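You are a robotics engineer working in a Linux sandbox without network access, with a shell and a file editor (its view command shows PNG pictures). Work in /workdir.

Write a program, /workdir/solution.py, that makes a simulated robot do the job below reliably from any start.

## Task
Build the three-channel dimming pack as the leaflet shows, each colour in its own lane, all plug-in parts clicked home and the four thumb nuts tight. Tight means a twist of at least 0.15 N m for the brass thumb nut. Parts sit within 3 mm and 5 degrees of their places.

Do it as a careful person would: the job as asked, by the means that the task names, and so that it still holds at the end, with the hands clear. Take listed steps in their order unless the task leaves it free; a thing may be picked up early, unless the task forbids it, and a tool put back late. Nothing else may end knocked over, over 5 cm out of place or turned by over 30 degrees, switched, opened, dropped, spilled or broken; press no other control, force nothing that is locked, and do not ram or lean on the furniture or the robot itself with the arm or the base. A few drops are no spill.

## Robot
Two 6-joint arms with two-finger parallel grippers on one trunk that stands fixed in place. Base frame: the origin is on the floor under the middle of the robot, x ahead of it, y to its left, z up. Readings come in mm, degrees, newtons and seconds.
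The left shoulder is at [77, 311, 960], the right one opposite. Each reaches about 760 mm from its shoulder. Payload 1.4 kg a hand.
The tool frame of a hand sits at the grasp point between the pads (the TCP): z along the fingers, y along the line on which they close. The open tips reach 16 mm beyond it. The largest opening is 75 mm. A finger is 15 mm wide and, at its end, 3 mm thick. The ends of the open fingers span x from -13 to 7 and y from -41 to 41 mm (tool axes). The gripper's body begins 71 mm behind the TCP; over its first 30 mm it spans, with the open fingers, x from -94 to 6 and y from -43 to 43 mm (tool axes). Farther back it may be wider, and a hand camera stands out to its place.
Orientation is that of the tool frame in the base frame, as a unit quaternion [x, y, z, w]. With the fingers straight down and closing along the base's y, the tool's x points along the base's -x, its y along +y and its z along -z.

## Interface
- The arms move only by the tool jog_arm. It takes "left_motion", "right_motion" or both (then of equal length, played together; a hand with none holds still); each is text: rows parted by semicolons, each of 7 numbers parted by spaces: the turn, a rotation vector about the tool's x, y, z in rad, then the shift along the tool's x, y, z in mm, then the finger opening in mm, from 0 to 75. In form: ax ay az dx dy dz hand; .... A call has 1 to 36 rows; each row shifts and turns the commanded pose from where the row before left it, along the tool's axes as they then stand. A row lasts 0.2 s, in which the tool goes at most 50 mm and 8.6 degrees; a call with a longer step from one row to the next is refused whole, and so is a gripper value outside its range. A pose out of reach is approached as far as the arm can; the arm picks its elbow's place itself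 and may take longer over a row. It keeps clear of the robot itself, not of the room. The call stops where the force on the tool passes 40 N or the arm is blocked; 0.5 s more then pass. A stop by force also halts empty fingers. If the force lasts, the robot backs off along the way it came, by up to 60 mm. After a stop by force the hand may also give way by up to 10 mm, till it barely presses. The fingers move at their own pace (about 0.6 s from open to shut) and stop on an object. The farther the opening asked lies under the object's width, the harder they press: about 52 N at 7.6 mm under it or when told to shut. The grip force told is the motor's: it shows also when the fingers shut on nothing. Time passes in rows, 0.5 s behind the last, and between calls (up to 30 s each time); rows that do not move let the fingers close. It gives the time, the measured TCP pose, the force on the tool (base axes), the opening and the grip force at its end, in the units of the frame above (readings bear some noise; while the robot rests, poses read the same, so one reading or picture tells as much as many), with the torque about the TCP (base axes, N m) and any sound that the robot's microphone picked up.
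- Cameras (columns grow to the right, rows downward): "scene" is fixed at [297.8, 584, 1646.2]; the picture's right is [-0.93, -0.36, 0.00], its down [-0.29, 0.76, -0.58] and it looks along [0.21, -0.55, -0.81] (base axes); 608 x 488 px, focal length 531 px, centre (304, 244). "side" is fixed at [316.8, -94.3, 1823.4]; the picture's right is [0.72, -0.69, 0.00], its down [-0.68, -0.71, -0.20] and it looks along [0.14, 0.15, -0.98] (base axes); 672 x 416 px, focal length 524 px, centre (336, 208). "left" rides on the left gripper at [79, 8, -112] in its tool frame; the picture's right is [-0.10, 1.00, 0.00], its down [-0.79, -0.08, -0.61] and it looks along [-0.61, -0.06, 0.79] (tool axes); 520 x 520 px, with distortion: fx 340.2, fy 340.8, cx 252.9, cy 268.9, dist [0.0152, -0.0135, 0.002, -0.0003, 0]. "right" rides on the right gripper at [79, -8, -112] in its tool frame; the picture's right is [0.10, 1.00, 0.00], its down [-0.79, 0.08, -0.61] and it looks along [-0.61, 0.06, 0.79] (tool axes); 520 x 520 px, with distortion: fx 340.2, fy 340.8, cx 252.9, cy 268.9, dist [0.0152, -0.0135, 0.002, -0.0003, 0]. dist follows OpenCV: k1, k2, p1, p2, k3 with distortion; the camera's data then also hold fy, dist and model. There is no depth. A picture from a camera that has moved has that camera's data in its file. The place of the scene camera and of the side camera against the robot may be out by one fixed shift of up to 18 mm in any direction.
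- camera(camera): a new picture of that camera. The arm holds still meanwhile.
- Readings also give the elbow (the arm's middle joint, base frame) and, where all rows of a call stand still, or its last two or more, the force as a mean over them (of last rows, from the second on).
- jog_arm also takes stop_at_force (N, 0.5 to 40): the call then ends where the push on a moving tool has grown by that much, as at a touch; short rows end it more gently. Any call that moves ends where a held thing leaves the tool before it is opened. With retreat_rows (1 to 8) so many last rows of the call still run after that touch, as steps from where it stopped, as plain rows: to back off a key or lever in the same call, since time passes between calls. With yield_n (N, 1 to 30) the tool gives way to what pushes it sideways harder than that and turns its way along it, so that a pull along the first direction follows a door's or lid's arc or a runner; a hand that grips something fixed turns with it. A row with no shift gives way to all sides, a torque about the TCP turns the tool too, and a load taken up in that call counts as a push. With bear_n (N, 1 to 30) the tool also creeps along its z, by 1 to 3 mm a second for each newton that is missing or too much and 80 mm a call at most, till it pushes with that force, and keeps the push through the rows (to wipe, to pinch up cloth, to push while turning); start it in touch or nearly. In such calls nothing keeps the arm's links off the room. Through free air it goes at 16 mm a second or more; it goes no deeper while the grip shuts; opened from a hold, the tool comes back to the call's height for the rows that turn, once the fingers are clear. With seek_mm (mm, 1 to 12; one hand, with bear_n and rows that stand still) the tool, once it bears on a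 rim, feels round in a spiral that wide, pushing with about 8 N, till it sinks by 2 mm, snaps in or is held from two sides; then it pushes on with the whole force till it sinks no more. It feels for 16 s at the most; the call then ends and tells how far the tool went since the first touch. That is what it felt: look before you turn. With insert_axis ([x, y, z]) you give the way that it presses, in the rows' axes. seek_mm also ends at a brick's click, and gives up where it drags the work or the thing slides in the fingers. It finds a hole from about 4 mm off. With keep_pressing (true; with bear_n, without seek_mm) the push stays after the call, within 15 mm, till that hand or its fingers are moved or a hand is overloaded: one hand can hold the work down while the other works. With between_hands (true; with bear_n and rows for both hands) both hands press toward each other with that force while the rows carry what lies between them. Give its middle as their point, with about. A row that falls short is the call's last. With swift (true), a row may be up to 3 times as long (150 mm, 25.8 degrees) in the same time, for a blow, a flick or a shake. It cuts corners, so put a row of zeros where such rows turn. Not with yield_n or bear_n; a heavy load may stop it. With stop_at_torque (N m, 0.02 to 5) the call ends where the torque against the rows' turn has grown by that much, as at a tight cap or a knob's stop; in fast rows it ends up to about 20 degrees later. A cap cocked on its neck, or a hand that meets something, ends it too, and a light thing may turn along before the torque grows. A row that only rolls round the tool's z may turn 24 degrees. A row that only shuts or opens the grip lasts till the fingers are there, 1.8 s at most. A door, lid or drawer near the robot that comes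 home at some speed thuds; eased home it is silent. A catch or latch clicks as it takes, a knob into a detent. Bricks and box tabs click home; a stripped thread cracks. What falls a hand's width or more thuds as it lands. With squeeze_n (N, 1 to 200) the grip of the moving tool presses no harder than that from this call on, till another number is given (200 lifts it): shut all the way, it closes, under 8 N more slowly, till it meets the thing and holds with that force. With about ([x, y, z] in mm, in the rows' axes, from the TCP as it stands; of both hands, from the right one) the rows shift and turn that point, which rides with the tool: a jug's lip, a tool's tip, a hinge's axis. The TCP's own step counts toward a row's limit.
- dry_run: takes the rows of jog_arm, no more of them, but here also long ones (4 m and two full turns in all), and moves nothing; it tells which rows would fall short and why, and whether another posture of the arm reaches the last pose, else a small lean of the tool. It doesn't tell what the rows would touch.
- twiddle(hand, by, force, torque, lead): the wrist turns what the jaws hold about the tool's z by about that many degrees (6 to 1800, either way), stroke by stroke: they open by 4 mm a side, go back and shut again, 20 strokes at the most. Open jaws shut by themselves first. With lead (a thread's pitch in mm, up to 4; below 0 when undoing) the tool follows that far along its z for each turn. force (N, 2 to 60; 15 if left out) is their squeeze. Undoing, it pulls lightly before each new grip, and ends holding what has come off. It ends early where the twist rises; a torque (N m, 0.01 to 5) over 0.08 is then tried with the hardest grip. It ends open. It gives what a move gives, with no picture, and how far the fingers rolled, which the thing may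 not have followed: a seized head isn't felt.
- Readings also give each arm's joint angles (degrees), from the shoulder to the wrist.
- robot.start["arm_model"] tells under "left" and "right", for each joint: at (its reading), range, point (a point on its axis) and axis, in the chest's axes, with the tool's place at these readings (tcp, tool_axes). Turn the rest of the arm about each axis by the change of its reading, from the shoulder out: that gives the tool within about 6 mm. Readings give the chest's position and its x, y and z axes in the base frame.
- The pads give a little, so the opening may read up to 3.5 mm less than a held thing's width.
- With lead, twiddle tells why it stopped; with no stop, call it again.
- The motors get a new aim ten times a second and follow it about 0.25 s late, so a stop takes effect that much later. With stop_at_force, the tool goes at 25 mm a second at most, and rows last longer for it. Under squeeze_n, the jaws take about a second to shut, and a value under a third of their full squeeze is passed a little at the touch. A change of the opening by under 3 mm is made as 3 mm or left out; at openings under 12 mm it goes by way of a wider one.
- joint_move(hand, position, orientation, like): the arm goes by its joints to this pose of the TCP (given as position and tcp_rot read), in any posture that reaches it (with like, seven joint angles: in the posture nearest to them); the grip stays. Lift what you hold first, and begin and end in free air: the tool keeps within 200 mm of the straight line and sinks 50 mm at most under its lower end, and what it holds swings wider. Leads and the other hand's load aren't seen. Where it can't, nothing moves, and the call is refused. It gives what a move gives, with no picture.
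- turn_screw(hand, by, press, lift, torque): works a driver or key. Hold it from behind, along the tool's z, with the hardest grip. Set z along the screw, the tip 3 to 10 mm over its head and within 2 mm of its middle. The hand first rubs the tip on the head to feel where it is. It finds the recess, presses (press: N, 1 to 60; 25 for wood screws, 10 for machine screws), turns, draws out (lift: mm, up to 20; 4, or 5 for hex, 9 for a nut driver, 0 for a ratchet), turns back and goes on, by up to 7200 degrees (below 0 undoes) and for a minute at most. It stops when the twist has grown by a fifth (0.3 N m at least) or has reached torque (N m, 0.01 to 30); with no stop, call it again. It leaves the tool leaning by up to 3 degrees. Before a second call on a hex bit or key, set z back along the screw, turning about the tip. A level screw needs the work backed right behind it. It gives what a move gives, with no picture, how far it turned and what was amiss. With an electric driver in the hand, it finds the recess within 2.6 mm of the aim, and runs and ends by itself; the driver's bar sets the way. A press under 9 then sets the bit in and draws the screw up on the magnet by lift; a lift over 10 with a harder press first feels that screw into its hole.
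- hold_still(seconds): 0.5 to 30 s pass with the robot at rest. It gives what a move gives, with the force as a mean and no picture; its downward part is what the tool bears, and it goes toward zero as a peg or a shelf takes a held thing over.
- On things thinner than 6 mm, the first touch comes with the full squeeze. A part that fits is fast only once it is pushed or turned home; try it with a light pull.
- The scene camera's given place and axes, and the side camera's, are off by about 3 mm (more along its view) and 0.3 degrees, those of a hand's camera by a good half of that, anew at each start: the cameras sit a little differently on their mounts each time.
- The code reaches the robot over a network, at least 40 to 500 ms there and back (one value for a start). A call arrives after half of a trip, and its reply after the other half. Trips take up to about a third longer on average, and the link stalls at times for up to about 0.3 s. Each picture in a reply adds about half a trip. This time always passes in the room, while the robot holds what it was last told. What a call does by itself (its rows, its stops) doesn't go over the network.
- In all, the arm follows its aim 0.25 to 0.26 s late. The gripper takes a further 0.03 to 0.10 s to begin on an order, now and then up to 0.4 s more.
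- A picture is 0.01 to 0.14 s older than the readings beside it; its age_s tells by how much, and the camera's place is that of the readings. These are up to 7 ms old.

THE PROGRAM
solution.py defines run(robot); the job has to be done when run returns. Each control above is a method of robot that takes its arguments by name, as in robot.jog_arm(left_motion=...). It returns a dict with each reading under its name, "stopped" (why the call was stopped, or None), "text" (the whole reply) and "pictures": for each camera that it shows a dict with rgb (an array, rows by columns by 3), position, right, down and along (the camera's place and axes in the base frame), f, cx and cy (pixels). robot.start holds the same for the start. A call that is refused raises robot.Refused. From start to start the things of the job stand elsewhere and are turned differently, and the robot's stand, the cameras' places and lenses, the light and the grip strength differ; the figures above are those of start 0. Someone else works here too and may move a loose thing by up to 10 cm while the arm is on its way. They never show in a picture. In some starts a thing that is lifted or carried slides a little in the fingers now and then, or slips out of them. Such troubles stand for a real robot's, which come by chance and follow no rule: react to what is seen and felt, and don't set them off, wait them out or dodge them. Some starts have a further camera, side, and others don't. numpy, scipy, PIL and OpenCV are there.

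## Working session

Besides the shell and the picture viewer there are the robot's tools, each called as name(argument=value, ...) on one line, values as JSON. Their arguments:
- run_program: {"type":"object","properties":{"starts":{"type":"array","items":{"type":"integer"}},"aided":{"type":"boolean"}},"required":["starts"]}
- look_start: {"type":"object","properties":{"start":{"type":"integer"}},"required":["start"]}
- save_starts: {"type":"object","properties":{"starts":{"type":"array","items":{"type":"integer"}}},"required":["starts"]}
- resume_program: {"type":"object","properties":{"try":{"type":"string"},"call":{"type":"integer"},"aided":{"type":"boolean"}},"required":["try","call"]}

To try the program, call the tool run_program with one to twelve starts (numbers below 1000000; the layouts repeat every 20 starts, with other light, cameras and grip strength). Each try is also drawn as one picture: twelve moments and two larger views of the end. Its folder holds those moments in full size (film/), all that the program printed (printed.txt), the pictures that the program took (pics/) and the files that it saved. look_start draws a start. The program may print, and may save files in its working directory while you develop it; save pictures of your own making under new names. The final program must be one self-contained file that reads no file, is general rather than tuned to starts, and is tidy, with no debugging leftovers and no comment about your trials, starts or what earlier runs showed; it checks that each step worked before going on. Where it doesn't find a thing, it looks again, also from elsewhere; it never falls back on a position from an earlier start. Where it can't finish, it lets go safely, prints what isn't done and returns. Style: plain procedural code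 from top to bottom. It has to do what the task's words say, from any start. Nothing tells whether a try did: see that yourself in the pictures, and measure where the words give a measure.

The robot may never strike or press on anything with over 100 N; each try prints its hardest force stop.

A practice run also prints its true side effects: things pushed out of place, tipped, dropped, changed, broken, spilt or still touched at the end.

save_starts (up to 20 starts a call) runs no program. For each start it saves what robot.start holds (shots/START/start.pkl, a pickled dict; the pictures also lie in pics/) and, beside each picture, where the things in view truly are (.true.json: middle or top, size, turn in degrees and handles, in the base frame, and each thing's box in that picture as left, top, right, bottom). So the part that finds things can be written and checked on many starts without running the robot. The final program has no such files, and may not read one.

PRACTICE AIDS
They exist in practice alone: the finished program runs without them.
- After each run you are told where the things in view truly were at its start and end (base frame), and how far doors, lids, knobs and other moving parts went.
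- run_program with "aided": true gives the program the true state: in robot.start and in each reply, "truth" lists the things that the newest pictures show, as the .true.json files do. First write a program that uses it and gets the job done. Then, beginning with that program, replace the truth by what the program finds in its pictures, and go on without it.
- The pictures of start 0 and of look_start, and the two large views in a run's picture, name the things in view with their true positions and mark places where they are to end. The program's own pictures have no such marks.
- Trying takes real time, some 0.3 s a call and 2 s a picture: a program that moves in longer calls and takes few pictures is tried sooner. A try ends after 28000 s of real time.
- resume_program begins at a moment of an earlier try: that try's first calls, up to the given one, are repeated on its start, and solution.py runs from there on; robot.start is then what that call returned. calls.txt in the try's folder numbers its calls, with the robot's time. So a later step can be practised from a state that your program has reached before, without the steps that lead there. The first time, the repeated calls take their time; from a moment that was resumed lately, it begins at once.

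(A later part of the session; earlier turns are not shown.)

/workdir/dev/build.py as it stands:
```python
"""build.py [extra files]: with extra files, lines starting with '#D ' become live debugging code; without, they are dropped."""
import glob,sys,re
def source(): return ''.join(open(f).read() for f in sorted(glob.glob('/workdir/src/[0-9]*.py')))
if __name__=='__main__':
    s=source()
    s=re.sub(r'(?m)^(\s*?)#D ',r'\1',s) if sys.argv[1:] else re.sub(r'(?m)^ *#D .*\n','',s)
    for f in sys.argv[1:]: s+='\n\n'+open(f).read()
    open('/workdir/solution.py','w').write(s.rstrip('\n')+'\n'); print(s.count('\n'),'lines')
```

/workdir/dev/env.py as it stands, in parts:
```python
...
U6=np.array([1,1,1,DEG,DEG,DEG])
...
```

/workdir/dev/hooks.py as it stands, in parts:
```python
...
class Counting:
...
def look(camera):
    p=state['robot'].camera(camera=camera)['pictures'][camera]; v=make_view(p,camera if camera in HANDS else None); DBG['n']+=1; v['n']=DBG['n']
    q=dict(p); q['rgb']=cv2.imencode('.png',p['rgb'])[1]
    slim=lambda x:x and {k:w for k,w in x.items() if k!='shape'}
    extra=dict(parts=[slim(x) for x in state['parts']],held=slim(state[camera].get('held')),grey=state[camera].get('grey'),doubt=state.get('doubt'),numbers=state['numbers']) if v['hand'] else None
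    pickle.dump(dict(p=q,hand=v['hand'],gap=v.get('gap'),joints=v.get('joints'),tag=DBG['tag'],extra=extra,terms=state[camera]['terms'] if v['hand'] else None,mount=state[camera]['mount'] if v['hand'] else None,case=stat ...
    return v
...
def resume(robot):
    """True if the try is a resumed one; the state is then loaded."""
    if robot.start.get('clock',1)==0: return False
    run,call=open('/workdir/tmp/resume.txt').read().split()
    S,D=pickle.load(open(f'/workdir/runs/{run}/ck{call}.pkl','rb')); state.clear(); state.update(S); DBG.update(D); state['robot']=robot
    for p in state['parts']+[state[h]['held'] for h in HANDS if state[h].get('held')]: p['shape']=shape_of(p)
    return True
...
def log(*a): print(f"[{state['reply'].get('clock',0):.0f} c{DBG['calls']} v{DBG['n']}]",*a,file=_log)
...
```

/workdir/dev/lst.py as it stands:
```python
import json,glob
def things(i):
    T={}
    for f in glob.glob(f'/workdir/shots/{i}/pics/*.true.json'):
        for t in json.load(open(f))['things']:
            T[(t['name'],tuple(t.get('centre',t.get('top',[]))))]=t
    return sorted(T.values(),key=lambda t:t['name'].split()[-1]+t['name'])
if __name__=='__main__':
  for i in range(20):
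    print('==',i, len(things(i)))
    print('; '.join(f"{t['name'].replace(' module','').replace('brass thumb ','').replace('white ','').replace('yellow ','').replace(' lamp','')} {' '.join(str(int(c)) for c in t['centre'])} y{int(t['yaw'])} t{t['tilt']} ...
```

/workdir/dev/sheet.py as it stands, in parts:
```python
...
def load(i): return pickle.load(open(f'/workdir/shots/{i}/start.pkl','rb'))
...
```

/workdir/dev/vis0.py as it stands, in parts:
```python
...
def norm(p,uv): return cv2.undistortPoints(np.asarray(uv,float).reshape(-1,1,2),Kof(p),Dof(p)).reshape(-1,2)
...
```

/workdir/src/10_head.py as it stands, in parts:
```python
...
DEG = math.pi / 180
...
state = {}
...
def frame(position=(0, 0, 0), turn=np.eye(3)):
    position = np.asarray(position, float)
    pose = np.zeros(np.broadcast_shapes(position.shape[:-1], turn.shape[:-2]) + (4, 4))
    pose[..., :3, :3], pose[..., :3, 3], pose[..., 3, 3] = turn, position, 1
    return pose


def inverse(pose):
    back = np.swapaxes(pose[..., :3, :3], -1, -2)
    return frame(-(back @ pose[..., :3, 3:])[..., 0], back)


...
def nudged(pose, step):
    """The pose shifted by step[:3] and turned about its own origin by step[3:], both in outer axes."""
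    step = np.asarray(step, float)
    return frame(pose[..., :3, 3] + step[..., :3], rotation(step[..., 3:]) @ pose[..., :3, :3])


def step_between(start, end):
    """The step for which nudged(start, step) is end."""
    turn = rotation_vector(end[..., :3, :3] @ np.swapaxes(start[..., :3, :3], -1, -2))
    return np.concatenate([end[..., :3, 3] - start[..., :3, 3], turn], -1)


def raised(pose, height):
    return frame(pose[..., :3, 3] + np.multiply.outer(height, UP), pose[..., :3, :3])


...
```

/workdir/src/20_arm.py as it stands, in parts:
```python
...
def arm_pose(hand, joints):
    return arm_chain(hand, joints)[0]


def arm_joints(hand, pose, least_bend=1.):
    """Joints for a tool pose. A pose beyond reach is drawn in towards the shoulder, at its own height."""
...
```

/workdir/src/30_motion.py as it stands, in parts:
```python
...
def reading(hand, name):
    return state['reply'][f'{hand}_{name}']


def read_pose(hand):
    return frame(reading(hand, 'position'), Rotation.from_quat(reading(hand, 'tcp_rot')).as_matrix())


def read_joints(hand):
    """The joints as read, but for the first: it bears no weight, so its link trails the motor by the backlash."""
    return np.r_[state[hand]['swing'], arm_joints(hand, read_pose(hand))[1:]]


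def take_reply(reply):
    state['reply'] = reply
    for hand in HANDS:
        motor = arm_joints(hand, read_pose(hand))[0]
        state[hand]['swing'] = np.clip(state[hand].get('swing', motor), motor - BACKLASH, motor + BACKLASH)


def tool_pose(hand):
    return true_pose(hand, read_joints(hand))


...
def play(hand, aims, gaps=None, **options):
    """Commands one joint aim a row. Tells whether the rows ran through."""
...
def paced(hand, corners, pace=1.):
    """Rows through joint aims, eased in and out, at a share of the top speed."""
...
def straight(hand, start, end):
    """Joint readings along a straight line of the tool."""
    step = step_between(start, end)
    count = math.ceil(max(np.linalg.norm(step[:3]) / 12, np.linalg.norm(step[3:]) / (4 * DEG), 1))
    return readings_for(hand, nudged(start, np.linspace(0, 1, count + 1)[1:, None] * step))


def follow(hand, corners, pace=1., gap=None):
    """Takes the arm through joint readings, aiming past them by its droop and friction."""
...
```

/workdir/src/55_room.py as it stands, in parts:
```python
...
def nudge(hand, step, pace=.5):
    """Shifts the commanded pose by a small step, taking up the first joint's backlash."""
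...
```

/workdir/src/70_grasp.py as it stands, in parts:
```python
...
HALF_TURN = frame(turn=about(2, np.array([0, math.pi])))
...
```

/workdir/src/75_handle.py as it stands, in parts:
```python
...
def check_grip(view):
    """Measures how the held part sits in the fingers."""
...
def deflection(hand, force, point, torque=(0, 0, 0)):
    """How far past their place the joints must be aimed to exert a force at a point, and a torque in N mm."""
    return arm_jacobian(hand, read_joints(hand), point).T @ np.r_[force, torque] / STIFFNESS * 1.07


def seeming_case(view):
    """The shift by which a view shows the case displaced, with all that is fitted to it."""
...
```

```bash
cd /workdir; cat > dev/x4.py <<'EOF'
def run(robot):
    robot=Counting(robot); resume(robot); hand='right'; arm=state[hand]
    home=raised(tool_pose(hand),25); follow(hand,straight(hand,tool_pose(hand),home),.3)
    def q(): return arm_joints(hand,read_pose(hand))
    a0=arm['aim'].copy(); q0=q(); log('aim-q',(a0-q0)/DEG, 'q',q0/DEG)
    sg=np.array([1,1,-1,1,1,1])
    for s in [.1*k for k in (1,2,3,4,5,6,7,8,7,6,5,4,3,2,1,0,-1,-2,-3,-4,-5,-6,-7,-8,-6,-4,-2,0,2,4,6,8)]:
        play(hand,[a0+sg*s*DEG]); log('tri %.1f'%s,sg*(q()-q0)/DEG)
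    take_reply(robot.hold_still(seconds=3)); log('rest',sg*(q()-q0)/DEG)
    rng=np.random.default_rng(0)
    for amp in ([.7,-.6,.5,-.4,.3,-.2,.1,0],[.8,.8,-.7,-.7,.6,.6,-.5,-.5,.4,.4,-.3,-.3,.2,.2,-.1,-.1,0]):
        for k in range(5):
            play(hand,[a0+rng.normal(0,1,6)*DEG]*2)
            play(hand,[a0+sg*s*DEG for s in amp]); log('degauss',len(amp),(q()-q0)/DEG)
EOF
python3 dev/build.py dev/hooks.py dev/x4.py; echo "014_start0 158" > tmp/resume.txt
cd dev; python3 - <<'EOF'
from env import *
for run,ck,hand,Fs in (('014_start0',158,'right',(10,15)),('014_start0',206,'left',(5,10))):
    S,D=pickle.load(open(f'../runs/{run}/ck{ck}.pkl','rb')); state.update(S)
    q=read_joints(hand); T=tool_pose(hand); p=(T@state[hand]['held']['grip'])[:3,3]
    for F in Fs:
        d=deflection(hand,[0,0,-F],p); print(hand,F,d/DEG,step_between(arm_pose(hand,q),arm_pose(hand,q+d))/U6)
EOF
```

```text
1449 lines
right 10 [ 0.    4.62  2.81  7.49  1.49 -0.1 ] [-54.72 -21.53 -77.    -5.3   13.98   0.75]
right 15 [ 0.    6.93  4.21 11.24  2.23 -0.16] [ -85.91  -34.14 -109.4    -7.88   21.      1.  ]
left 5 [ 0.    2.39  1.47  4.49 -1.24 -0.08] [-26.57  13.01 -45.6    3.79   7.53  -0.91]
left 10 [ 0.    4.78  2.94  8.98 -2.49 -0.16] [-56.73  28.27 -86.75   7.48  15.13  -1.69]
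```

resume_program(try="014_start0", call=158)

```text
start 0: the program ran to its end; ended at 267 s after 54 calls; force stops 0; side effects: pack outlet2 is still touched; picture: runs/015_start0/film.png
truly, at the start (base frame, mm): black face plate middle [626.0, -253.0, 778.0], turned -90.0 degrees; white outlet module middle [659.0, 323.0, 767.0], turned -90.0 degrees; white outlet module middle [659.0, 253.0, 767.0], turned -90.0 degrees; white outlet module middle [659.0, 183.0, 767.0], turned -90.0 degrees; yellow fuse middle [438.0, 337.0, 757.0], turned -103.0 degrees; yellow fuse middle [575.0, 227.0, 757.0], turned -4.0 degrees; yellow fuse middle [558.0, 192.0, 757.0], turned -33.0 degrees; red dimmer module middle [524.0, 253.0, 774.0], turned -90.0 degrees; green dimmer module middle [477.0, 67.0, 766.0], turned -111.0 degrees; blue dimmer module middle [577.0, 336.0, 766.0], turned 30.0 degrees; brass thumb nut middle [465.0, 394.0, 752.0], turned 0.0 degrees; brass thumb nut middle [396.0, 158.0, 757.0], turned 123.0 degrees; brass thumb nut middle [484.0, 193.0, 757.0], turned -63.0 degrees; brass thumb nut middle [382.0, 202.0, 746.0], turned -27.0 degrees; red lamp lens middle [494.0, -311.0, 758.0], turned 68.0 degrees; green lamp lens middle [426.0, -346.0, 758.0], turned -166.0 degrees
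truly, at the end (base frame, mm): black face plate middle [626.0, -253.0, 778.0], turned -90.0 degrees; white outlet module middle [659.0, 323.0, 767.0], turned -90.0 degrees; white outlet module middle [659.0, 253.0, 767.0], turned -90.0 degrees; white outlet module middle [639.0, -51.0, 814.0], turned -89.0 degrees; yellow fuse middle [438.0, 337.0, 757.0], turned -103.0 degrees; yellow fuse middle [575.0, 227.0, 757.0], turned -4.0 degrees; yellow fuse middle [558.0, 192.0, 757.0], turned -33.0 degrees; red dimmer module middle [524.0, 253.0, 774.0], turned -90.0 degrees; green dimmer module middle [477.0, 67.0, 766.0], turned -111.0 degrees; blue dimmer module middle [577.0, 336.0, 766.0], turned 30.0 degrees; brass thumb nut middle [465.0, 394.0, 752.0], turned 0.0 degrees; brass thumb nut middle [396.0, 158.0, 757.0], turned 123.0 degrees; brass thumb nut middle [484.0, 193.0, 757.0], turned -63.0 degrees; red lamp lens middle [494.0, -311.0, 758.0], turned 68.0 degrees; green lamp lens middle [426.0, -346.0, 758.0], turned -166.0 degrees; blue lamp lens middle [439.0, -299.0, 758.0], turned 118.0 degrees
```

```bash
cd /workdir; cat runs/015_start0/log.txt | cut -d']' -f2- | cut -c1-200
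```

```text
 aim-q [ 0.17 -0.71 -0.15 -0.1  -0.36 -0.13] q [ 25.77  62.13 -37.78 -65.64 -14.98 -22.32]
 tri 0.1 [ 0.09 -0.05  0.15  0.16  0.08  0.01]
 tri 0.2 [ 0.17 -0.    0.53  0.76  0.01 -0.08]
 tri 0.3 [ 0.19 -0.11  0.33  0.55  0.31  0.17]
 tri 0.4 [ 0.41 -0.03  0.44  0.62  0.17 -0.01]
 tri 0.5 [ 0.44 -0.04  0.47  0.65  0.23  0.19]
 tri 0.6 [ 0.53 -0.1   0.37  0.57  0.31  0.2 ]
 tri 0.7 [ 0.58 -0.03  0.47  0.61  0.31  0.27]
 tri 0.8 [0.57 0.23 1.34 1.21 0.73 0.61]
 tri 0.7 [0.63 0.12 0.73 0.51 0.53 0.42]
 tri 0.6 [0.57 0.11 0.68 0.47 0.56 0.46]
 tri 0.5 [0.62 0.17 0.89 0.65 0.41 0.1 ]
 tri 0.4 [0.54 0.2  0.91 0.68 0.32 0.08]
 tri 0.3 [0.39 0.25 0.93 0.62 0.42 0.2 ]
 tri 0.2 [ 0.49  0.14  1.31  1.1  -0.16  0.2 ]
 tri 0.1 [ 0.35 -0.03  0.86  0.73 -0.06  0.07]
 tri 0.0 [ 0.26 -0.33 -0.19 -0.03 -0.    0.14]
 tri -0.1 [ 0.19 -0.32 -0.16  0.02 -0.09  0.11]
 tri -0.2 [ 0.07 -0.32 -0.03  0.18 -0.45 -0.25]
 tri -0.3 [-0.03 -0.3   0.37  0.45 -0.47 -0.25]
 tri -0.4 [-0.18 -0.38  0.17  0.32 -0.45 -0.35]
 tri -0.5 [-0.25 -0.87 -0.73 -0.66 -0.42 -0.33]
 tri -0.6 [-0.26 -0.83 -0.74 -0.73 -0.83 -0.66]
 tri -0.7 [-0.41 -1.01 -0.87 -0.83 -0.71 -0.66]
 tri -0.8 [-0.46 -1.12 -1.   -0.92 -0.86 -0.67]
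 tri -0.6 [-0.45 -0.88 -0.67 -0.39 -0.93 -0.71]
 tri -0.4 [-0.36 -0.99 -0.58 -0.4  -0.81 -0.7 ]
 tri -0.2 [-0.18 -1.01 -0.39 -0.12 -0.57 -0.36]
 tri 0.0 [-0.08 -0.99 -0.03 -0.11 -0.49 -0.32]
 tri 0.2 [ 0.15 -0.7   0.45  0.38 -0.21 -0.08]
 tri 0.4 [ 0.42 -0.73 -0.03 -0.04  0.1   0.26]
 tri 0.6 [ 0.66 -0.34  0.61  0.62  0.06  0.23]
 tri 0.8 [ 0.85 -0.26  0.73  0.69  0.29  0.31]
 rest [ 0.98 -0.17  0.6   0.56  0.16  0.35]
 degauss 8 [ 0.12 -0.65  0.28 -0.29 -0.49  0.04]
 degauss 8 [ 0.18 -0.51 -0.32  0.47 -0.26 -0.03]
 degauss 8 [ 0.15 -0.62 -0.77  0.85 -0.4  -0.17]
 degauss 8 [ 0.01 -0.4  -0.49  0.37 -0.44 -0.13]
 degauss 8 [ 0.14 -0.65 -0.02 -0.06 -0.34 -0.15]
 degauss 17 [ 0.15 -1.39  1.16 -0.74 -0.33 -0.13]
 degauss 17 [ 0.21 -1.12  0.87 -0.56 -0.43 -0.18]
 degauss 17 [ 0.06 -0.87  0.7  -0.27 -0.36  0.02]
 degauss 17 [ 0.11 -0.54  0.3  -0.2  -0.33 -0.17]
 degauss 17 [ 0.07 -0.34 -0.21  0.21 -0.2  -0.32]
```

```bash
cd /workdir; cat > dev/x4.py <<'EOF'
def run(robot):
    robot=Counting(robot); resume(robot); hand='right'; arm=state[hand]; part=arm['held']
    seen=raised(tool_pose(hand)@part['grip'],-9.5)
    def q(): return arm_joints(hand,read_pose(hand))
    def rep(t): log('   ',t,step_between(seen,tool_pose(hand)@part['grip'])/U6,'F',reading(hand,'wrist_force'),'lag',step_between(read_pose(hand),arm_pose(hand,arm['aim']))/U6,(arm['aim']-q())/DEG)
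    def down():
        for h in (7.5,5,3,1):
            e=step_between(tool_pose(hand)@part['grip'],raised(seen,h)); e[2]=max(e[2],-2.5); nudge(hand,np.r_[e[:3],0,0,0])
        rep('down')
    down(); base=arm['aim'].copy()
    # many small rows in one call
    Fs=np.arange(1,37)*.7
    ok=play(hand,[base+deflection(hand,[0,0,-F],seen[:3,3]) for F in Fs]); rep('ramp'); log(state['reply']['stopped'])
    play(hand,paced(hand,[arm['aim'],base],.5)); rep('back')
    # single rows
    d=deflection(hand,[0,0,-1],seen[:3,3])
    for F in (4,8,10,11,12,13,14,15,16,18,20,22,24):
        ok=play(hand,[base+d*F]); rep(f'single {F}')
        if not ok: break
    play(hand,paced(hand,[arm['aim'],base],.5)); rep('back')
    axis=(tool_pose(hand)[:3,:3].T@[0,0,-1]).tolist()
    for k in range(3):
        take_reply(robot.jog_arm(right_motion='; '.join(['0 0 0 0 0 0 0']*20),bear_n=25,insert_axis=axis,keep_pressing=True)); rep('bear'); log(state['reply']['text'].split('stops so far')[-1].split('chest axes')[-1]); look(hand)
EOF
python3 dev/build.py dev/hooks.py dev/x4.py; echo "014_start0 158" > tmp/resume.txt
```

```text
1458 lines
```

resume_program(try="014_start0", call=158)

```text
start 0: the program ran to its end; ended at 226 s after 17 calls; force stops 1, the hardest at 40 N; side effects: pack outlet2 is still touched; picture: runs/016_start0/film.png
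truly, at the start (base frame, mm): black face plate middle [626.0, -253.0, 778.0], turned -90.0 degrees; white outlet module middle [659.0, 323.0, 767.0], turned -90.0 degrees; white outlet module middle [659.0, 253.0, 767.0], turned -90.0 degrees; white outlet module middle [659.0, 183.0, 767.0], turned -90.0 degrees; yellow fuse middle [438.0, 337.0, 757.0], turned -103.0 degrees; yellow fuse middle [575.0, 227.0, 757.0], turned -4.0 degrees; yellow fuse middle [558.0, 192.0, 757.0], turned -33.0 degrees; red dimmer module middle [524.0, 253.0, 774.0], turned -90.0 degrees; green dimmer module middle [477.0, 67.0, 766.0], turned -111.0 degrees; blue dimmer module middle [577.0, 336.0, 766.0], turned 30.0 degrees; brass thumb nut middle [465.0, 394.0, 752.0], turned 0.0 degrees; brass thumb nut middle [396.0, 158.0, 757.0], turned 123.0 degrees; brass thumb nut middle [484.0, 193.0, 757.0], turned -63.0 degrees; brass thumb nut middle [382.0, 202.0, 746.0], turned -27.0 degrees; red lamp lens middle [494.0, -311.0, 758.0], turned 68.0 degrees; green lamp lens middle [426.0, -346.0, 758.0], turned -166.0 degrees
truly, at the end (base frame, mm): black face plate middle [626.0, -253.0, 778.0], turned -90.0 degrees; white outlet module middle [659.0, 323.0, 767.0], turned -90.0 degrees; white outlet module middle [659.0, 253.0, 767.0], turned -90.0 degrees; white outlet module middle [638.0, -52.0, 778.0], turned -89.0 degrees; yellow fuse middle [438.0, 337.0, 757.0], turned -103.0 degrees; yellow fuse middle [575.0, 227.0, 757.0], turned -4.0 degrees; yellow fuse middle [558.0, 192.0, 757.0], turned -33.0 degrees; red dimmer module middle [524.0, 253.0, 774.0], turned -90.0 degrees; green dimmer module middle [477.0, 67.0, 766.0], turned -111.0 degrees; blue dimmer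 module middle [577.0, 336.0, 766.0], turned 30.0 degrees; brass thumb nut middle [465.0, 394.0, 752.0], turned 0.0 degrees; brass thumb nut middle [396.0, 158.0, 757.0], turned 123.0 degrees; brass thumb nut middle [484.0, 193.0, 757.0], turned -63.0 degrees; brass thumb nut middle [382.0, 202.0, 746.0], turned -27.0 degrees; red lamp lens middle [494.0, -311.0, 758.0], turned 68.0 degrees; green lamp lens middle [426.0, -346.0, 758.0], turned -166.0 degrees
```

```bash
cd /workdir; cat runs/016_start0/log.txt | cut -c1-260
```

```text
[202 c162 v59]     down [ 1.26  0.64  6.52  0.29 -0.47 -0.11] F [3.2, 0.7, 0.1] lag [ 0.05 -0.43  0.08 -0.06 -0.41 -0.09] [ 0.03 -0.35  0.88 -0.89 -0.25  0.06]
[202 c163 v59]   !! jog_arm stopped in row 36 (right hand): the arm was blocked; the commanded pose is now the measured one []
[210 c163 v59]     ramp [ 6.89  0.21 13.57  0.19 -2.96 -0.52] F [-10.0, -4.5, 0.9] lag [ 0.57 -1.32  0.   -0.    0.   -0.13] [-0.13  0.    0.    0.    0.    0.  ]
[210 c163 v59] stopped in row 36 (right hand): the arm was blocked; the commanded pose is now the measured one
[211 c164 v59]     back [-2.82 -1.2   4.43 -0.51  0.25  0.06] F [-2.6, -0.6, 2.0] lag [ 4.15  0.77  2.38  0.75 -1.13 -0.28] [-0.12 -0.13  0.37 -1.52  0.03 -0.25]
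[211 c165 v59]     single 4 [-3.34 -1.04  2.65 -0.51  0.51  0.1 ] F [3.8, 1.9, 5.6] lag [-16.25  -6.98 -28.77  -1.41   4.23   0.06] [-0.09  1.46  1.71  1.31  0.54 -0.24]
[212 c166 v59]     single 8 [-4.06 -0.66 -0.45 -0.43  0.87  0.31] F [5.7, 3.4, 10.5] lag [-38.48 -15.65 -56.16  -3.61   9.5    0.22] [-0.    2.93  3.02  4.25  0.83 -0.32]
[213 c167 v59]     single 10 [-5.12 -1.39 -1.8  -0.58  1.12  0.38] F [6.5, 4.7, 10.9] lag [-49.45 -19.69 -69.03  -4.52  12.06   0.28] [ 0.02  3.85  3.41  5.68  1.1  -0.43]
[213 c168 v59]   !! jog_arm stopped in row 1 (right hand): the arm was blocked; the commanded pose is now the measured one []
[214 c168 v59]     single 11 [-1.79 -1.91  3.5  -0.47 -0.1  -0.14] F [-2.4, -0.8, 2.0] lag [ 0.2  -0.46  0.    0.   -0.   -0.05] [-0.05  0.    0.    0.    0.    0.  ]
[215 c169 v59]     back [-2.04 -1.17  3.29 -0.36  0.15 -0.01] F [-6.1, -1.7, 1.0] lag [ 3.35  0.87  3.48  0.6  -1.03 -0.22] [-0.06 -0.3   0.38 -1.21 -0.03 -0.18]
[220 c170 v59]     bear [ 2.03 -1.18 -5.66 -3.23 -0.68 -1.11] F [-21.7, -7.5, 24.0] lag [ 0.05 -1.63 12.78  3.41 -0.21  0.83] [-1.08 -3.26  3.92 -2.19  3.48 -0.56]
[220 c170 v59] : 2
[224 c172 v60]     bear [ 2.78 -1.28 -6.11 -3.62 -0.67 -1.38] F [-21.0, -7.7, 25.2] lag [-0.75 -1.63 13.28  3.79 -0.23  1.11] [-1.17 -3.83  4.98 -2.88  3.98 -0.49]
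[224 c172 v60] : 2
[224 c174 v61]   !! jog_arm stopped in row 3 (right hand): the force on the tool passed its limit at 40 N (the readings are from after the stop); the commanded pose is now the measured one []
[226 c174 v61]     bear [ 1.56 -2.49  0.28 -4.53 -0.66 -1.58] F [2.9, 2.9, -0.8] lag [ 0.45 -0.63  7.08  4.68 -0.24  1.35] [-1.38 -3.29  5.42 -4.22  4.87 -0.68]
[226 c174 v61] : 3, the hardest at 40 N
stopped in row 3 (right hand): the force on the tool passed its limit at 40 N (the readings are from after the stop); the commanded pose is now the measured one
```

```bash
cd /workdir; cat > dev/x4.py <<'EOF'
def run(robot):
    robot=Counting(robot); resume(robot); hand='right'; arm=state[hand]
    R=[]
    def rec(tag): R.append((tag,arm['aim'].copy(),{k:v for k,v in state['reply'].items() if k.startswith('right')},robot.camera(camera=hand)['pictures'][hand] if tag=='pic' else None))
    home=raised(tool_pose(hand),25); follow(hand,straight(hand,tool_pose(hand),home),.3)
    a0=arm['aim'].copy(); P0=arm_pose(hand,a0)
    for ax in range(3):
        for s in (.5,1,1.5,2,2.5,3,3.5,4,3.5,3,2.5,2,1.5,1,.5,0,-1,-2,-3,-4,-3,-2,-1,0):
            play(hand,[arm_joints(hand,nudged(P0,np.eye(6)[ax]*s))]); rec((ax,s))
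        rec('pic'); R[-1][3].pop('rgb')
    pickle.dump(R,open('R.pkl','wb'))
EOF
python3 dev/build.py dev/hooks.py dev/x4.py; echo "014_start0 158" > tmp/resume.txt
```

```text
1446 lines
```

resume_program(try="014_start0", call=158)

```text
start 0: the program ran to its end; ended at 254 s after 76 calls; force stops 0; side effects: pack outlet2 is still touched; picture: runs/017_start0/film.png
truly, at the start (base frame, mm): black face plate middle [626.0, -253.0, 778.0], turned -90.0 degrees; white outlet module middle [659.0, 323.0, 767.0], turned -90.0 degrees; white outlet module middle [659.0, 253.0, 767.0], turned -90.0 degrees; white outlet module middle [659.0, 183.0, 767.0], turned -90.0 degrees; yellow fuse middle [438.0, 337.0, 757.0], turned -103.0 degrees; yellow fuse middle [575.0, 227.0, 757.0], turned -4.0 degrees; yellow fuse middle [558.0, 192.0, 757.0], turned -33.0 degrees; red dimmer module middle [524.0, 253.0, 774.0], turned -90.0 degrees; green dimmer module middle [477.0, 67.0, 766.0], turned -111.0 degrees; blue dimmer module middle [577.0, 336.0, 766.0], turned 30.0 degrees; brass thumb nut middle [465.0, 394.0, 752.0], turned 0.0 degrees; brass thumb nut middle [396.0, 158.0, 757.0], turned 123.0 degrees; brass thumb nut middle [484.0, 193.0, 757.0], turned -63.0 degrees; brass thumb nut middle [382.0, 202.0, 746.0], turned -27.0 degrees; red lamp lens middle [494.0, -311.0, 758.0], turned 68.0 degrees; green lamp lens middle [426.0, -346.0, 758.0], turned -166.0 degrees
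truly, at the end (base frame, mm): black face plate middle [626.0, -253.0, 778.0], turned -90.0 degrees; white outlet module middle [659.0, 323.0, 767.0], turned -90.0 degrees; white outlet module middle [659.0, 253.0, 767.0], turned -90.0 degrees; white outlet module middle [641.0, -50.0, 819.0], turned -88.0 degrees; yellow fuse middle [438.0, 337.0, 757.0], turned -103.0 degrees; yellow fuse middle [575.0, 227.0, 757.0], turned -4.0 degrees; yellow fuse middle [558.0, 192.0, 757.0], turned -33.0 degrees; red dimmer module middle [524.0, 253.0, 774.0], turned -90.0 degrees; green dimmer module middle [477.0, 67.0, 766.0], turned -111.0 degrees; blue dimmer module middle [577.0, 336.0, 766.0], turned 30.0 degrees; brass thumb nut middle [465.0, 394.0, 752.0], turned 0.0 degrees; brass thumb nut middle [396.0, 158.0, 757.0], turned 123.0 degrees; brass thumb nut middle [484.0, 193.0, 757.0], turned -63.0 degrees; brass thumb nut middle [382.0, 202.0, 746.0], turned -27.0 degrees; red lamp lens middle [494.0, -311.0, 758.0], turned 68.0 degrees; green lamp lens middle [426.0, -346.0, 758.0], turned -166.0 degrees
```

```bash
cd /workdir/dev; cat > t22.py <<'EOF'
from env import *
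R=pickle.load(open('../runs/017_start0/R.pkl','rb')); h='right'
def J(r):
    j=np.delete(r['right_joint angles'],2); return (j-[0,0,90,90,90,0])/[1,1,1,1,-1,-1]*DEG
def P(r): return frame(r['right_position'],Rotation.from_quat(r['right_tcp_rot']).as_matrix())
print(R[0][2]); E=[]
for tag,aim,r,pic in R:
    e=step_between(arm_pose(h,J(r)),P(r))/U6; E.append(e)
    if pic: print(pic)
    else: print(tag,'pos',(P(r)[:3,3]-arm_pose(h,R[23][1])[:3,3]).round(1),'lag',((aim-J(r))/DEG).round(2))
print(np.mean(E,0),np.std(E,0))
EOF
python3 t22.py
```

```text
{'right_position': [637.6, -50.8, 830.7], 'right_tcp_rot': [0.018, 0.929, 0.031, 0.369], 'right_wrist_force': [-0.4, -0.8, -1.2], 'right_torque': [0.02, -0.02, 0.01], 'right_finger_gap': 33.1, 'right_grasp_force': 52.2, 'right_joint angles': [25.8, 62.1, 0.0, 52.2, 24.4, 104.9, 22.3], 'right_elbow': [288.0, -190.1, 1083.0], "right joints allow a turn about the tool's z of": [90.0, -140.0]}
(0, 0.5) pos [-1.9 -1.7 -8.8] lag [ 0.11 -0.52 -0.43  0.   -0.43 -0.12]
(0, 1) pos [-1.7 -2.2 -9. ] lag [ 0.19 -0.46 -0.73  0.14 -0.41 -0.11]
(0, 1.5) pos [-0.3 -1.4 -5.1] lag [ 0.17 -0.31 -0.23 -0.12 -0.4  -0.09]
(0, 2) pos [-0.2 -1.4 -4.8] lag [ 0.15 -0.05 -0.54  0.03 -0.38 -0.07]
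(0, 2.5) pos [-0.2 -1.3 -4.7] lag [ 0.12  0.11 -0.84  0.17 -0.37 -0.05]
(0, 3) pos [ 1.9 -1.8 -0.8] lag [ 0.2   0.27 -0.45 -0.09 -0.35 -0.04]
(0, 3.5) pos [ 2.7 -1.1  0.2] lag [ 0.18  0.33 -0.47 -0.04 -0.34 -0.02]
(0, 4) pos [ 3.9 -0.   0. ] lag [ 0.06  0.1  -0.08  0.01 -0.32 -0.  ]
(0, 3.5) pos [ 4.  -0.   1.4] lag [ 0.08 -0.07  0.33 -0.24 -0.34 -0.02]
(0, 3) pos [ 2.4 -0.6 -1.6] lag [ 0.1  -0.23  0.15 -0.29 -0.35 -0.04]
(0, 2.5) pos [ 2.3 -0.5 -2. ] lag [ 0.12 -0.39  0.46 -0.43 -0.37 -0.05]
(0, 2) pos [ 1.1 -0.1 -4. ] lag [ 0.05 -0.55  0.36 -0.37 -0.38 -0.07]
(0, 1.5) pos [ 1.1 -0.1 -4.1] lag [ 0.07 -0.71  0.67 -0.52 -0.4  -0.09]
(0, 1) pos [-0.9 -0.2 -6. ] lag [ 0.09 -0.56  0.27 -0.56 -0.41 -0.11]
(0, 0.5) pos [-0.2 -1.5 -5.5] lag [ 0.21 -0.72  0.47 -0.6  -0.43 -0.12]
(0, 0) pos [-1.8 -1.6 -6.9] lag [ 0.14 -0.67  0.17 -0.44 -0.44 -0.14]
(0, -1) pos [-2.2 -1.6 -6.8] lag [ 0.18 -0.78  0.56 -0.61 -0.47 -0.18]
(0, -2) pos [-4.  -1.9 -6.8] lag [ 0.23 -0.58  0.04 -0.48 -0.51 -0.21]
(0, -3) pos [-4.1 -1.9 -6.9] lag [ 0.27 -0.88  0.61 -0.74 -0.54 -0.25]
(0, -4) pos [-4.8 -1.4 -6.6] lag [ 0.22 -0.87  0.77 -0.8  -0.57 -0.18]
(0, -3) pos [-5.3 -1.7 -7.3] lag [ 0.17 -0.58  0.01 -0.44 -0.54 -0.15]
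(0, -2) pos [-3.6 -2.3 -5. ] lag [ 0.23 -0.28 -0.16 -0.28 -0.51 -0.21]
(0, -1) pos [-2.4 -0.8 -1.8] lag [ 0.18  0.02 -0.24 -0.21 -0.47 -0.18]
(0, 0) pos [-0.4 -1.5 -0.4] lag [ 0.24  0.23 -0.23 -0.04 -0.44 -0.14]
{'position': array([504.2, -58.1, 864.9]), 'right': array([-0.06,  1.  ,  0.01]), 'down': array([ 0.14, -0.  ,  0.99]), 'along': array([ 0.99,  0.06, -0.14]), 'f': 340.2, 'cx': 252.9, 'cy': 268.9, 'fy': 340.8, 'dist': array([ 0.02, -0.01,  0.  , -0.  ,  0.  ]), 'model': 'radial', 'age_s': 0.081}
(1, 0.5) pos [-0.7 -0.1  1.6] lag [ 0.18  0.31 -0.19 -0.15 -0.48 -0.08]
(1, 1) pos [-0.5  0.7  1.2] lag [ 0.13  0.28 -0.14 -0.17 -0.51 -0.11]
(1, 1.5) pos [-0.2  0.9  0.7] lag [ 0.18  0.16 -0.2  -0.08 -0.54 -0.15]
(1, 2) pos [-0.2  0.9  0.8] lag [ 0.22  0.34 -0.35  0.   -0.57 -0.19]
(1, 2.5) pos [-0.   1.1  1. ] lag [ 0.27  0.32 -0.21 -0.01 -0.6  -0.22]
(1, 3) pos [0.1 2.1 1.4] lag [ 0.22  0.2  -0.07 -0.12 -0.53 -0.26]
(1, 3.5) pos [0.1 2.1 1.5] lag [ 0.26  0.28 -0.22 -0.04 -0.56 -0.29]
(1, 4) pos [0.3 3.1 1.7] lag [ 0.21  0.27  0.02 -0.25 -0.59 -0.23]
(1, 3.5) pos [0.4 3.1 1.7] lag [ 0.16  0.18  0.18 -0.34 -0.56 -0.19]
(1, 3) pos [0.6 2.8 2. ] lag [ 0.12  0.1   0.33 -0.42 -0.53 -0.16]
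(1, 2.5) pos [0.6 2.8 1.8] lag [ 0.07  0.02  0.49 -0.51 -0.5  -0.12]
(1, 2) pos [-1.2  1.7 -1.7] lag [ 0.12 -0.06 -0.05 -0.2  -0.47 -0.19]
(1, 1.5) pos [-1.2  1.4 -2.1] lag [ 0.08 -0.14  0.1  -0.28 -0.44 -0.05]
(1, 1) pos [-0.7  0.9 -1.9] lag [ 0.13 -0.22  0.26 -0.37 -0.41 -0.11]
(1, 0.5) pos [-0.7  0.9 -2. ] lag [ 0.08 -0.29  0.41 -0.45 -0.38 -0.08]
(1, 0) pos [-1.5  2.  -1.8] lag [-0.16 -0.37  0.47 -0.54 -0.34  0.06]
(1, -1) pos [-0.5 -0.7 -2.4] lag [ 0.04 -0.53  0.67 -0.6  -0.38  0.03]
(1, -2) pos [-1.4 -1.2 -4.2] lag [-0.05 -0.58  0.47 -0.57 -0.32  0.1 ]
(1, -3) pos [-1.3 -1.8 -5.8] lag [-0.04 -0.83  0.77 -0.73 -0.25  0.17]
(1, -4) pos [-2.2 -3.4 -6.1] lag [-0.04 -0.68  0.36 -0.6  -0.19  0.25]
(1, -3) pos [-2.6 -2.6 -5.7] lag [-0.04 -0.53  0.07 -0.43 -0.15  0.17]
(1, -2) pos [-2.4 -3.  -6. ] lag [ 0.05 -0.38 -0.23 -0.27 -0.32  0.1 ]
(1, -1) pos [-3.1 -0.9 -5.4] lag [-0.06 -0.13 -0.43 -0.1  -0.28  0.03]
(1, 0) pos [-0.8 -0.7 -1.5] lag [ 0.14 -0.07  0.07 -0.34 -0.34 -0.04]
{'position': array([504. , -57.8, 863.8]), 'right': array([-0.06,  1.  ,  0.01]), 'down': array([ 0.14, -0.  ,  0.99]), 'along': array([ 0.99,  0.06, -0.14]), 'f': 340.2, 'cx': 252.9, 'cy': 268.9, 'fy': 340.8, 'dist': array([ 0.02, -0.01,  0.  , -0.  ,  0.  ]), 'model': 'radial', 'age_s': 0.11}
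(2, 0.5) pos [-0.7 -0.6 -1.4] lag [ 0.14 -0.1   0.01 -0.25 -0.34 -0.04]
(2, 1) pos [-0.4  0.9  1.3] lag [ 0.04 -0.03  0.25 -0.36 -0.34 -0.04]
(2, 1.5) pos [-0.  -0.2  0.6] lag [ 0.14 -0.16  0.29 -0.27 -0.34 -0.04]
(2, 2) pos [ 0.1 -2.  -0.5] lag [ 0.24 -0.29  0.13 -0.28 -0.44 -0.04]
(2, 2.5) pos [-0.6 -0.4  0.1] lag [ 0.14 -0.22  0.07 -0.2  -0.34 -0.04]
(2, 3) pos [-0.5 -0.7  0.2] lag [ 0.14 -0.25  0.01 -0.11 -0.44 -0.04]
(2, 3.5) pos [-0.5 -0.7  0.1] lag [ 0.14 -0.27 -0.05 -0.02 -0.34 -0.04]
(2, 4) pos [-0.8 -0.7 -0.2] lag [ 0.14 -0.3  -0.11 -0.03 -0.34 -0.04]
(2, 3.5) pos [-0.7 -0.8  0.1] lag [ 0.14 -0.27 -0.05 -0.12 -0.34 -0.04]
(2, 3) pos [-0.6 -0.8 -0.1] lag [ 0.14 -0.25  0.01 -0.21 -0.34 -0.04]
(2, 2.5) pos [-0.9 -0.2 -0.1] lag [ 0.04 -0.22  0.07 -0.3  -0.34 -0.04]
(2, 2) pos [-0.9 -0.3  0. ] lag [ 0.04 -0.19  0.13 -0.38 -0.34 -0.04]
(2, 1.5) pos [-0.9 -0.3  0. ] lag [ 0.04 -0.16  0.19 -0.47 -0.34 -0.04]
(2, 1) pos [-0.9 -0.3 -0.1] lag [ 0.04 -0.13  0.25 -0.56 -0.34 -0.04]
(2, 0.5) pos [-1.1 -0.6 -0.9] lag [ 0.14 -0.1   0.11 -0.55 -0.34 -0.04]
(2, 0) pos [-1.  -1.4 -0.8] lag [ 0.14 -0.07  0.17 -0.54 -0.44 -0.04]
(2, -1) pos [-0.2 -1.6 -0.8] lag [ 0.24 -0.01  0.18 -0.51 -0.44 -0.04]
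(2, -2) pos [-1.1 -1.2 -3.4] lag [ 0.14  0.05 -0.1  -0.39 -0.34 -0.04]
(2, -3) pos [-1.2 -1.3 -3.8] lag [ 0.14  0.11 -0.09 -0.46 -0.44 -0.04]
(2, -4) pos [-1.3 -1.5 -4.9] lag [ 0.14  0.07 -0.18 -0.43 -0.44 -0.04]
(2, -3) pos [-0.9 -0.9 -4. ] lag [ 0.14  0.01 -0.09 -0.26 -0.34 -0.04]
(2, -2) pos [-1.  -0.6 -3.7] lag [ 0.14  0.05 -0.2  -0.09 -0.34 -0.04]
(2, -1) pos [ 0.1 -0.4 -1.2] lag [ 0.14 -0.01  0.08 -0.11 -0.44 -0.04]
(2, 0) pos [0.4 0.1 0.5] lag [ 0.14 -0.07  0.27 -0.24 -0.44 -0.04]
{'position': array([504.8, -57.2, 864.6]), 'right': array([-0.06,  1.  ,  0.01]), 'down': array([ 0.14, -0.  ,  0.99]), 'along': array([ 0.99,  0.06, -0.14]), 'f': 340.2, 'cx': 252.9, 'cy': 268.9, 'fy': 340.8, 'dist': array([ 0.02, -0.01,  0.  , -0.  ,  0.  ]), 'model': 'radial', 'age_s': 0.105}
[ 0.01  0.02 -0.01 -0.01  0.    0.01] [0.23 0.29 0.41 0.06 0.07 0.05]
```

```bash
cd /workdir; cat > dev/x4.py <<'EOF'
def run(robot):
    robot=Counting(robot); resume(robot); hand='right'; arm=state[hand]
    def J():
        j=np.delete(reading(hand,'joint angles'),2); return ((j-[0,0,90,90,90,0])/[1,1,1,1,-1,-1]*DEG+arm_joints(hand,read_pose(hand)))/2
    home=raised(tool_pose(hand),25); follow(hand,straight(hand,tool_pose(hand),home),.3)
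    a0=arm['aim'].copy(); P0=arm_pose(hand,a0)
    for rows in (1,3,8):
        for dx in (0,0,0,0,1,1,2,2):
            G=nudged(P0,[dx,0,0,0,0,0]); up=arm_joints(hand,raised(G,22.)); g=arm_joints(hand,G)
            play(hand,[(up+arm['aim'])/2,up,up,up]+list(np.linspace(up,g,rows+1)[1:]))
            log(rows,dx,(read_pose(hand)[:3,3]-P0[:3,3]).round(1),'lag',(g-J())/DEG)
    for j,ctr in ((3,-.4),(2,0),(1,-.3),(0,.1),(4,-.3)):
        q0=J(); mid=q0+np.array([.1,-.3,0,-.35,-.3,0])*DEG; play(hand,[mid]); q0=J(); p0=read_pose(hand)[:3,3]; out=[]
        for s in list(np.arange(.2,1.45,.08))+list(np.arange(.6,-.7,-.08)):
            a=mid.copy(); a[j]+=s*DEG*(-1 if j<3 else 1); play(hand,[a]); out.append((J()-q0)/DEG)
        out=np.array(out); log('joint',j,' '.join('%.2f'%x for x in out[:,j])); log('  others ptp',np.ptp(out,axis=0))
EOF
python3 dev/build.py dev/hooks.py dev/x4.py; echo "014_start0 158" > tmp/resume.txt
```

```text
1451 lines
```

resume_program(try="014_start0", call=158)

```text
start 0: the program ran to its end; ended at 381 s after 195 calls; force stops 0; side effects: pack outlet2 is still touched; picture: runs/018_start0/film.png
truly, at the start (base frame, mm): black face plate middle [626.0, -253.0, 778.0], turned -90.0 degrees; white outlet module middle [659.0, 323.0, 767.0], turned -90.0 degrees; white outlet module middle [659.0, 253.0, 767.0], turned -90.0 degrees; white outlet module middle [659.0, 183.0, 767.0], turned -90.0 degrees; yellow fuse middle [438.0, 337.0, 757.0], turned -103.0 degrees; yellow fuse middle [575.0, 227.0, 757.0], turned -4.0 degrees; yellow fuse middle [558.0, 192.0, 757.0], turned -33.0 degrees; red dimmer module middle [524.0, 253.0, 774.0], turned -90.0 degrees; green dimmer module middle [477.0,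 67.0, 766.0], turned -111.0 degrees; blue dimmer module middle [577.0, 336.0, 766.0], turned 30.0 degrees; brass thumb nut middle [465.0, 394.0, 752.0], turned 0.0 degrees; brass thumb nut middle [396.0, 158.0, 757.0], turned 123.0 degrees; brass thumb nut middle [484.0, 193.0, 757.0], turned -63.0 degrees; brass thumb nut middle [382.0, 202.0, 746.0], turned -27.0 degrees; red lamp lens middle [494.0, -311.0, 758.0], turned 68.0 degrees; green lamp lens middle [426.0, -346.0, 758.0], turned -166.0 degrees
truly, at the end (base frame, mm): black face plate middle [626.0, -253.0, 778.0], turned -90.0 degrees; white outlet module middle [659.0, 323.0, 767.0], turned -90.0 degrees; white outlet module middle [659.0, 253.0, 767.0], turned -90.0 degrees; white outlet module middle [645.0, -38.0, 834.0], turned -88.0 degrees; yellow fuse middle [438.0, 337.0, 757.0], turned -103.0 degrees; yellow fuse middle [575.0, 227.0, 757.0], turned -4.0 degrees; yellow fuse middle [558.0, 192.0, 757.0], turned -33.0 degrees; red dimmer module middle [524.0, 253.0, 774.0], turned -90.0 degrees; green dimmer module middle [477.0, 67.0, 766.0], turned -111.0 degrees; blue dimmer module middle [577.0, 336.0, 766.0], turned 30.0 degrees; brass thumb nut middle [465.0, 394.0, 752.0], turned 0.0 degrees; brass thumb nut middle [396.0, 158.0, 757.0], turned 123.0 degrees; brass thumb nut middle [484.0, 193.0, 757.0], turned -63.0 degrees; brass thumb nut middle [382.0, 202.0, 746.0], turned -27.0 degrees; red lamp lens middle [494.0, -311.0, 758.0], turned 68.0 degrees; green lamp lens middle [426.0, -346.0, 758.0], turned -166.0 degrees
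```

```bash
cd /workdir; cat runs/018_start0/log.txt | cut -d']' -f2- | cut -c1-260
```

```text
 1 0 [0.1 0.9 4. ] lag [ 0.03  0.33  0.24 -0.39 -0.38 -0.14]
 1 0 [ 0.6 -0.3  4.5] lag [ 0.15  0.36  0.29 -0.46 -0.45 -0.13]
 1 0 [1.  0.1 5.1] lag [ 0.13  0.33  0.38 -0.43 -0.42 -0.14]
 1 0 [-0.6 -0.1  3.7] lag [ 0.06  0.5  -0.04 -0.42 -0.42 -0.15]
 1 1 [1.  1.  5.6] lag [ 0.    0.43  0.44 -0.65 -0.38 -0.06]
 1 1 [2.1 0.6 2.4] lag [ 0.1  -0.1   0.71 -0.43 -0.41 -0.09]
 1 2 [4.  0.7 4.2] lag [ 0.13 -0.1   1.1  -0.63 -0.36 -0.04]
 1 2 [ 4.6 -0.2  3.5] lag [ 0.23 -0.43  1.59 -1.   -0.39 -0.13]
 3 0 [-1.1 -0.7 -2.2] lag [ 0.12 -0.21  0.23 -0.51 -0.42 -0.13]
 3 0 [ 0.6 -0.1  2.5] lag [ 0.13 -0.02  0.6  -0.54 -0.41 -0.12]
 3 0 [-0.3  0.3  2.1] lag [ 0.05  0.18  0.21 -0.35 -0.41 -0.14]
 3 0 [-1.   0.6  3.1] lag [ 0.02  0.34  0.14 -0.59 -0.36 -0.06]
 3 1 [ 1.8 -0.4  4.6] lag [ 0.18  0.13  0.85 -0.94 -0.41 -0.11]
 3 1 [ 1.1 -0.9  2.1] lag [ 0.18  0.13  0.36 -0.62 -0.38 -0.11]
 3 2 [2.  0.3 4.1] lag [ 0.06  0.4   0.18 -0.41 -0.39 -0.07]
 3 2 [ 1.8 -0.4  4.1] lag [ 0.13  0.43  0.17 -0.57 -0.38 -0.08]
 8 0 [ 0.3 -1.6  1.8] lag [ 0.24  0.09  0.37 -0.62 -0.44 -0.15]
 8 0 [-0.7 -0.6  2.1] lag [ 0.14  0.1   0.47 -0.86 -0.45 -0.14]
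 8 0 [-0.2 -0.2  2.5] lag [ 0.13  0.21  0.33 -0.6  -0.43 -0.1 ]
 8 0 [ 0.8 -1.4  2.5] lag [ 0.24  0.02  0.61 -0.74 -0.42 -0.16]
 8 1 [1.5 0.2 4.9] lag [ 0.08  0.27  0.59 -0.7  -0.36 -0.1 ]
 8 1 [ 1.6 -0.   4. ] lag [ 0.11  0.11  0.72 -0.8  -0.4  -0.1 ]
 8 2 [1.2 0.1 1.3] lag [ 0.06  0.13  0.2  -0.52 -0.43 -0.09]
 8 2 [2.3 0.4 3.8] lag [ 0.06  0.08  0.83 -0.88 -0.36 -0.06]
 joint 3 0.03 0.02 -0.34 -0.18 -0.20 -0.19 -0.28 0.06 0.25 -0.01 0.02 0.03 0.45 0.57 0.40 0.40 0.44 0.49 0.52 0.52 -0.59 -0.43 -0.39 -0.19 0.15 0.16 0.16 -0.80 -0.81 -0.66 -0.64 -0.41 -0.77
   others ptp [0.28 0.43 1.71 1.38 0.19 0.14]
 joint 2 -0.92 -0.94 -1.58 -1.09 -1.10 -1.09 -1.20 -1.21 -1.29 -1.46 -1.42 -1.86 -2.45 -2.65 -2.67 -2.67 -0.43 -0.48 -0.20 -0.80 -1.22 -1.17 -0.37 0.07 0.11 0.12 0.11 0.25 0.69 0.70 1.23 0.64 0.60
   others ptp [0.2  0.43 3.9  1.94 0.14 0.14]
 joint 1 0.02 -0.21 -0.11 -0.15 -0.25 -0.23 -0.59 -0.67 -0.60 -0.69 -0.66 -0.81 -0.78 -1.04 -1.14 -1.09 -0.98 -0.87 -0.81 -0.82 -0.74 -0.74 -0.67 -0.59 -0.57 -0.59 -0.44 -0.45 -0.38 -0.42 -0.27 -0.25 -0.19
   others ptp [0.12 1.15 2.08 1.47 0.13 0.07]
 joint 0 -0.17 -0.17 -0.27 -0.30 -0.37 -0.40 -0.31 -0.51 -0.58 -0.79 -0.79 -0.91 -0.89 -1.00 -1.17 -1.18 -0.71 -0.67 -0.67 -0.49 -0.37 -0.31 -0.20 -0.13 0.09 0.10 0.14 0.14 0.32 0.33 0.43 0.53 0.64
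   others ptp [1.82 0.15 0.71 0.79 0.38 0.4 ]
 joint 4 0.06 0.05 0.03 0.03 0.01 0.01 0.30 0.30 0.30 0.30 0.73 0.80 0.75 0.74 0.74 0.74 0.53 0.59 0.60 0.61 0.08 0.08 0.08 0.08 0.09 0.09 0.10 -0.56 -0.56 -0.56 -0.56 -0.54 -0.54
   others ptp [0.32 0.2  1.36 0.9  1.36 0.22]
```

```bash
cd /workdir; cat > dev/x4.py <<'EOF'
def run(robot):
    robot=Counting(robot); resume(robot); hand='right'; arm=state[hand]; part=arm['held']
    seat=state['case']@frame([37,-62,16]); 
    if (seat[:3,0]@(tool_pose(hand)@part['grip'])[:3,0])<0: seat=seat@HALF_TURN[1]
    def see(t):
        v=look(hand); check_grip(v); s=seeming_case(v)@seat; log('SEEN',t,step_between(s,v['tool']@part['grip'])/U6,'F',reading(hand,'wrist_force')); return s
    seen=see('hover')
    for k in range(4):
        goal=raised(seen,10.)@inverse(part['grip'])
        follow(hand,np.vstack([straight(hand,tool_pose(hand),raised(goal,20.)),straight(hand,raised(goal,20.),goal)]),.3)
        e=step_between(goal,tool_pose(hand)); log('landing',e/U6)
        if k and np.linalg.norm(e[:2])<.8: break
    seen=see('hover2')
    follow(hand,straight(hand,tool_pose(hand),raised(seen,1.)@inverse(part['grip'])),.15); see('down')
    base=read_joints(hand)+arm['droop']; d=deflection(hand,[0,0,-1],seen[:3,3])
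    play(hand,paced(hand,[arm['aim'],base+3*d],.4)); see('3N')
    for F in (10,15,20,25,30,35,45):
        up=paced(hand,[arm['aim'],base+F*d],.6); dn=paced(hand,[base+F*d,base+3*d],.8)
        ok=play(hand,np.vstack([up,up[-1:],up[-1:],dn])); log('rows',len(up),len(dn),state['reply']['text'].split('stops so far')[-1].split('chest axes')[-1]); see(f'{F}N')
        if not ok: break
    base=read_joints(hand)+arm['droop']
    play(hand,paced(hand,[arm['aim'],base-3*d],.4)); see('pull 3')
EOF
python3 dev/build.py dev/hooks.py dev/x4.py; echo "014_start0 158" > tmp/resume.txt
```

```text
1457 lines
```

resume_program(try="014_start0", call=158)

```text
start 0: the program ran to its end; ended at 221 s after 20 calls; force stops 0; side effects: pack outlet2 is still touched; picture: runs/019_start0/film.png
truly, at the start (base frame, mm): black face plate middle [626.0, -253.0, 778.0], turned -90.0 degrees; white outlet module middle [659.0, 323.0, 767.0], turned -90.0 degrees; white outlet module middle [659.0, 253.0, 767.0], turned -90.0 degrees; white outlet module middle [659.0, 183.0, 767.0], turned -90.0 degrees; yellow fuse middle [438.0, 337.0, 757.0], turned -103.0 degrees; yellow fuse middle [575.0, 227.0, 757.0], turned -4.0 degrees; yellow fuse middle [558.0, 192.0, 757.0], turned -33.0 degrees; red dimmer module middle [524.0, 253.0, 774.0], turned -90.0 degrees; green dimmer module middle [477.0, 67.0, 766.0], turned -111.0 degrees; blue dimmer module middle [577.0, 336.0, 766.0], turned 30.0 degrees; brass thumb nut middle [465.0, 394.0, 752.0], turned 0.0 degrees; brass thumb nut middle [396.0, 158.0, 757.0], turned 123.0 degrees; brass thumb nut middle [484.0, 193.0, 757.0], turned -63.0 degrees; brass thumb nut middle [382.0, 202.0, 746.0], turned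 -27.0 degrees; red lamp lens middle [494.0, -311.0, 758.0], turned 68.0 degrees; green lamp lens middle [426.0, -346.0, 758.0], turned -166.0 degrees
truly, at the end (base frame, mm): black face plate middle [626.0, -253.0, 778.0], turned -90.0 degrees; white outlet module middle [659.0, 323.0, 767.0], turned -90.0 degrees; white outlet module middle [659.0, 253.0, 767.0], turned -90.0 degrees; white outlet module middle [637.0, -52.0, 781.0], turned -89.0 degrees; yellow fuse middle [438.0, 337.0, 757.0], turned -103.0 degrees; yellow fuse middle [575.0, 227.0, 757.0], turned -4.0 degrees; yellow fuse middle [558.0, 192.0, 757.0], turned -33.0 degrees; red dimmer module middle [524.0, 253.0, 774.0], turned -90.0 degrees; green dimmer module middle [477.0, 67.0, 766.0], turned -111.0 degrees; blue dimmer module middle [577.0, 336.0, 766.0], turned 30.0 degrees; brass thumb nut middle [465.0, 394.0, 752.0], turned 0.0 degrees; brass thumb nut middle [396.0, 158.0, 757.0], turned 123.0 degrees; brass thumb nut middle [484.0, 193.0, 757.0], turned -63.0 degrees; brass thumb nut middle [382.0, 202.0, 746.0], turned -27.0 degrees; red lamp lens middle [494.0, -311.0, 758.0], turned 68.0 degrees; green lamp lens middle [426.0, -346.0, 758.0], turned -166.0 degrees
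```

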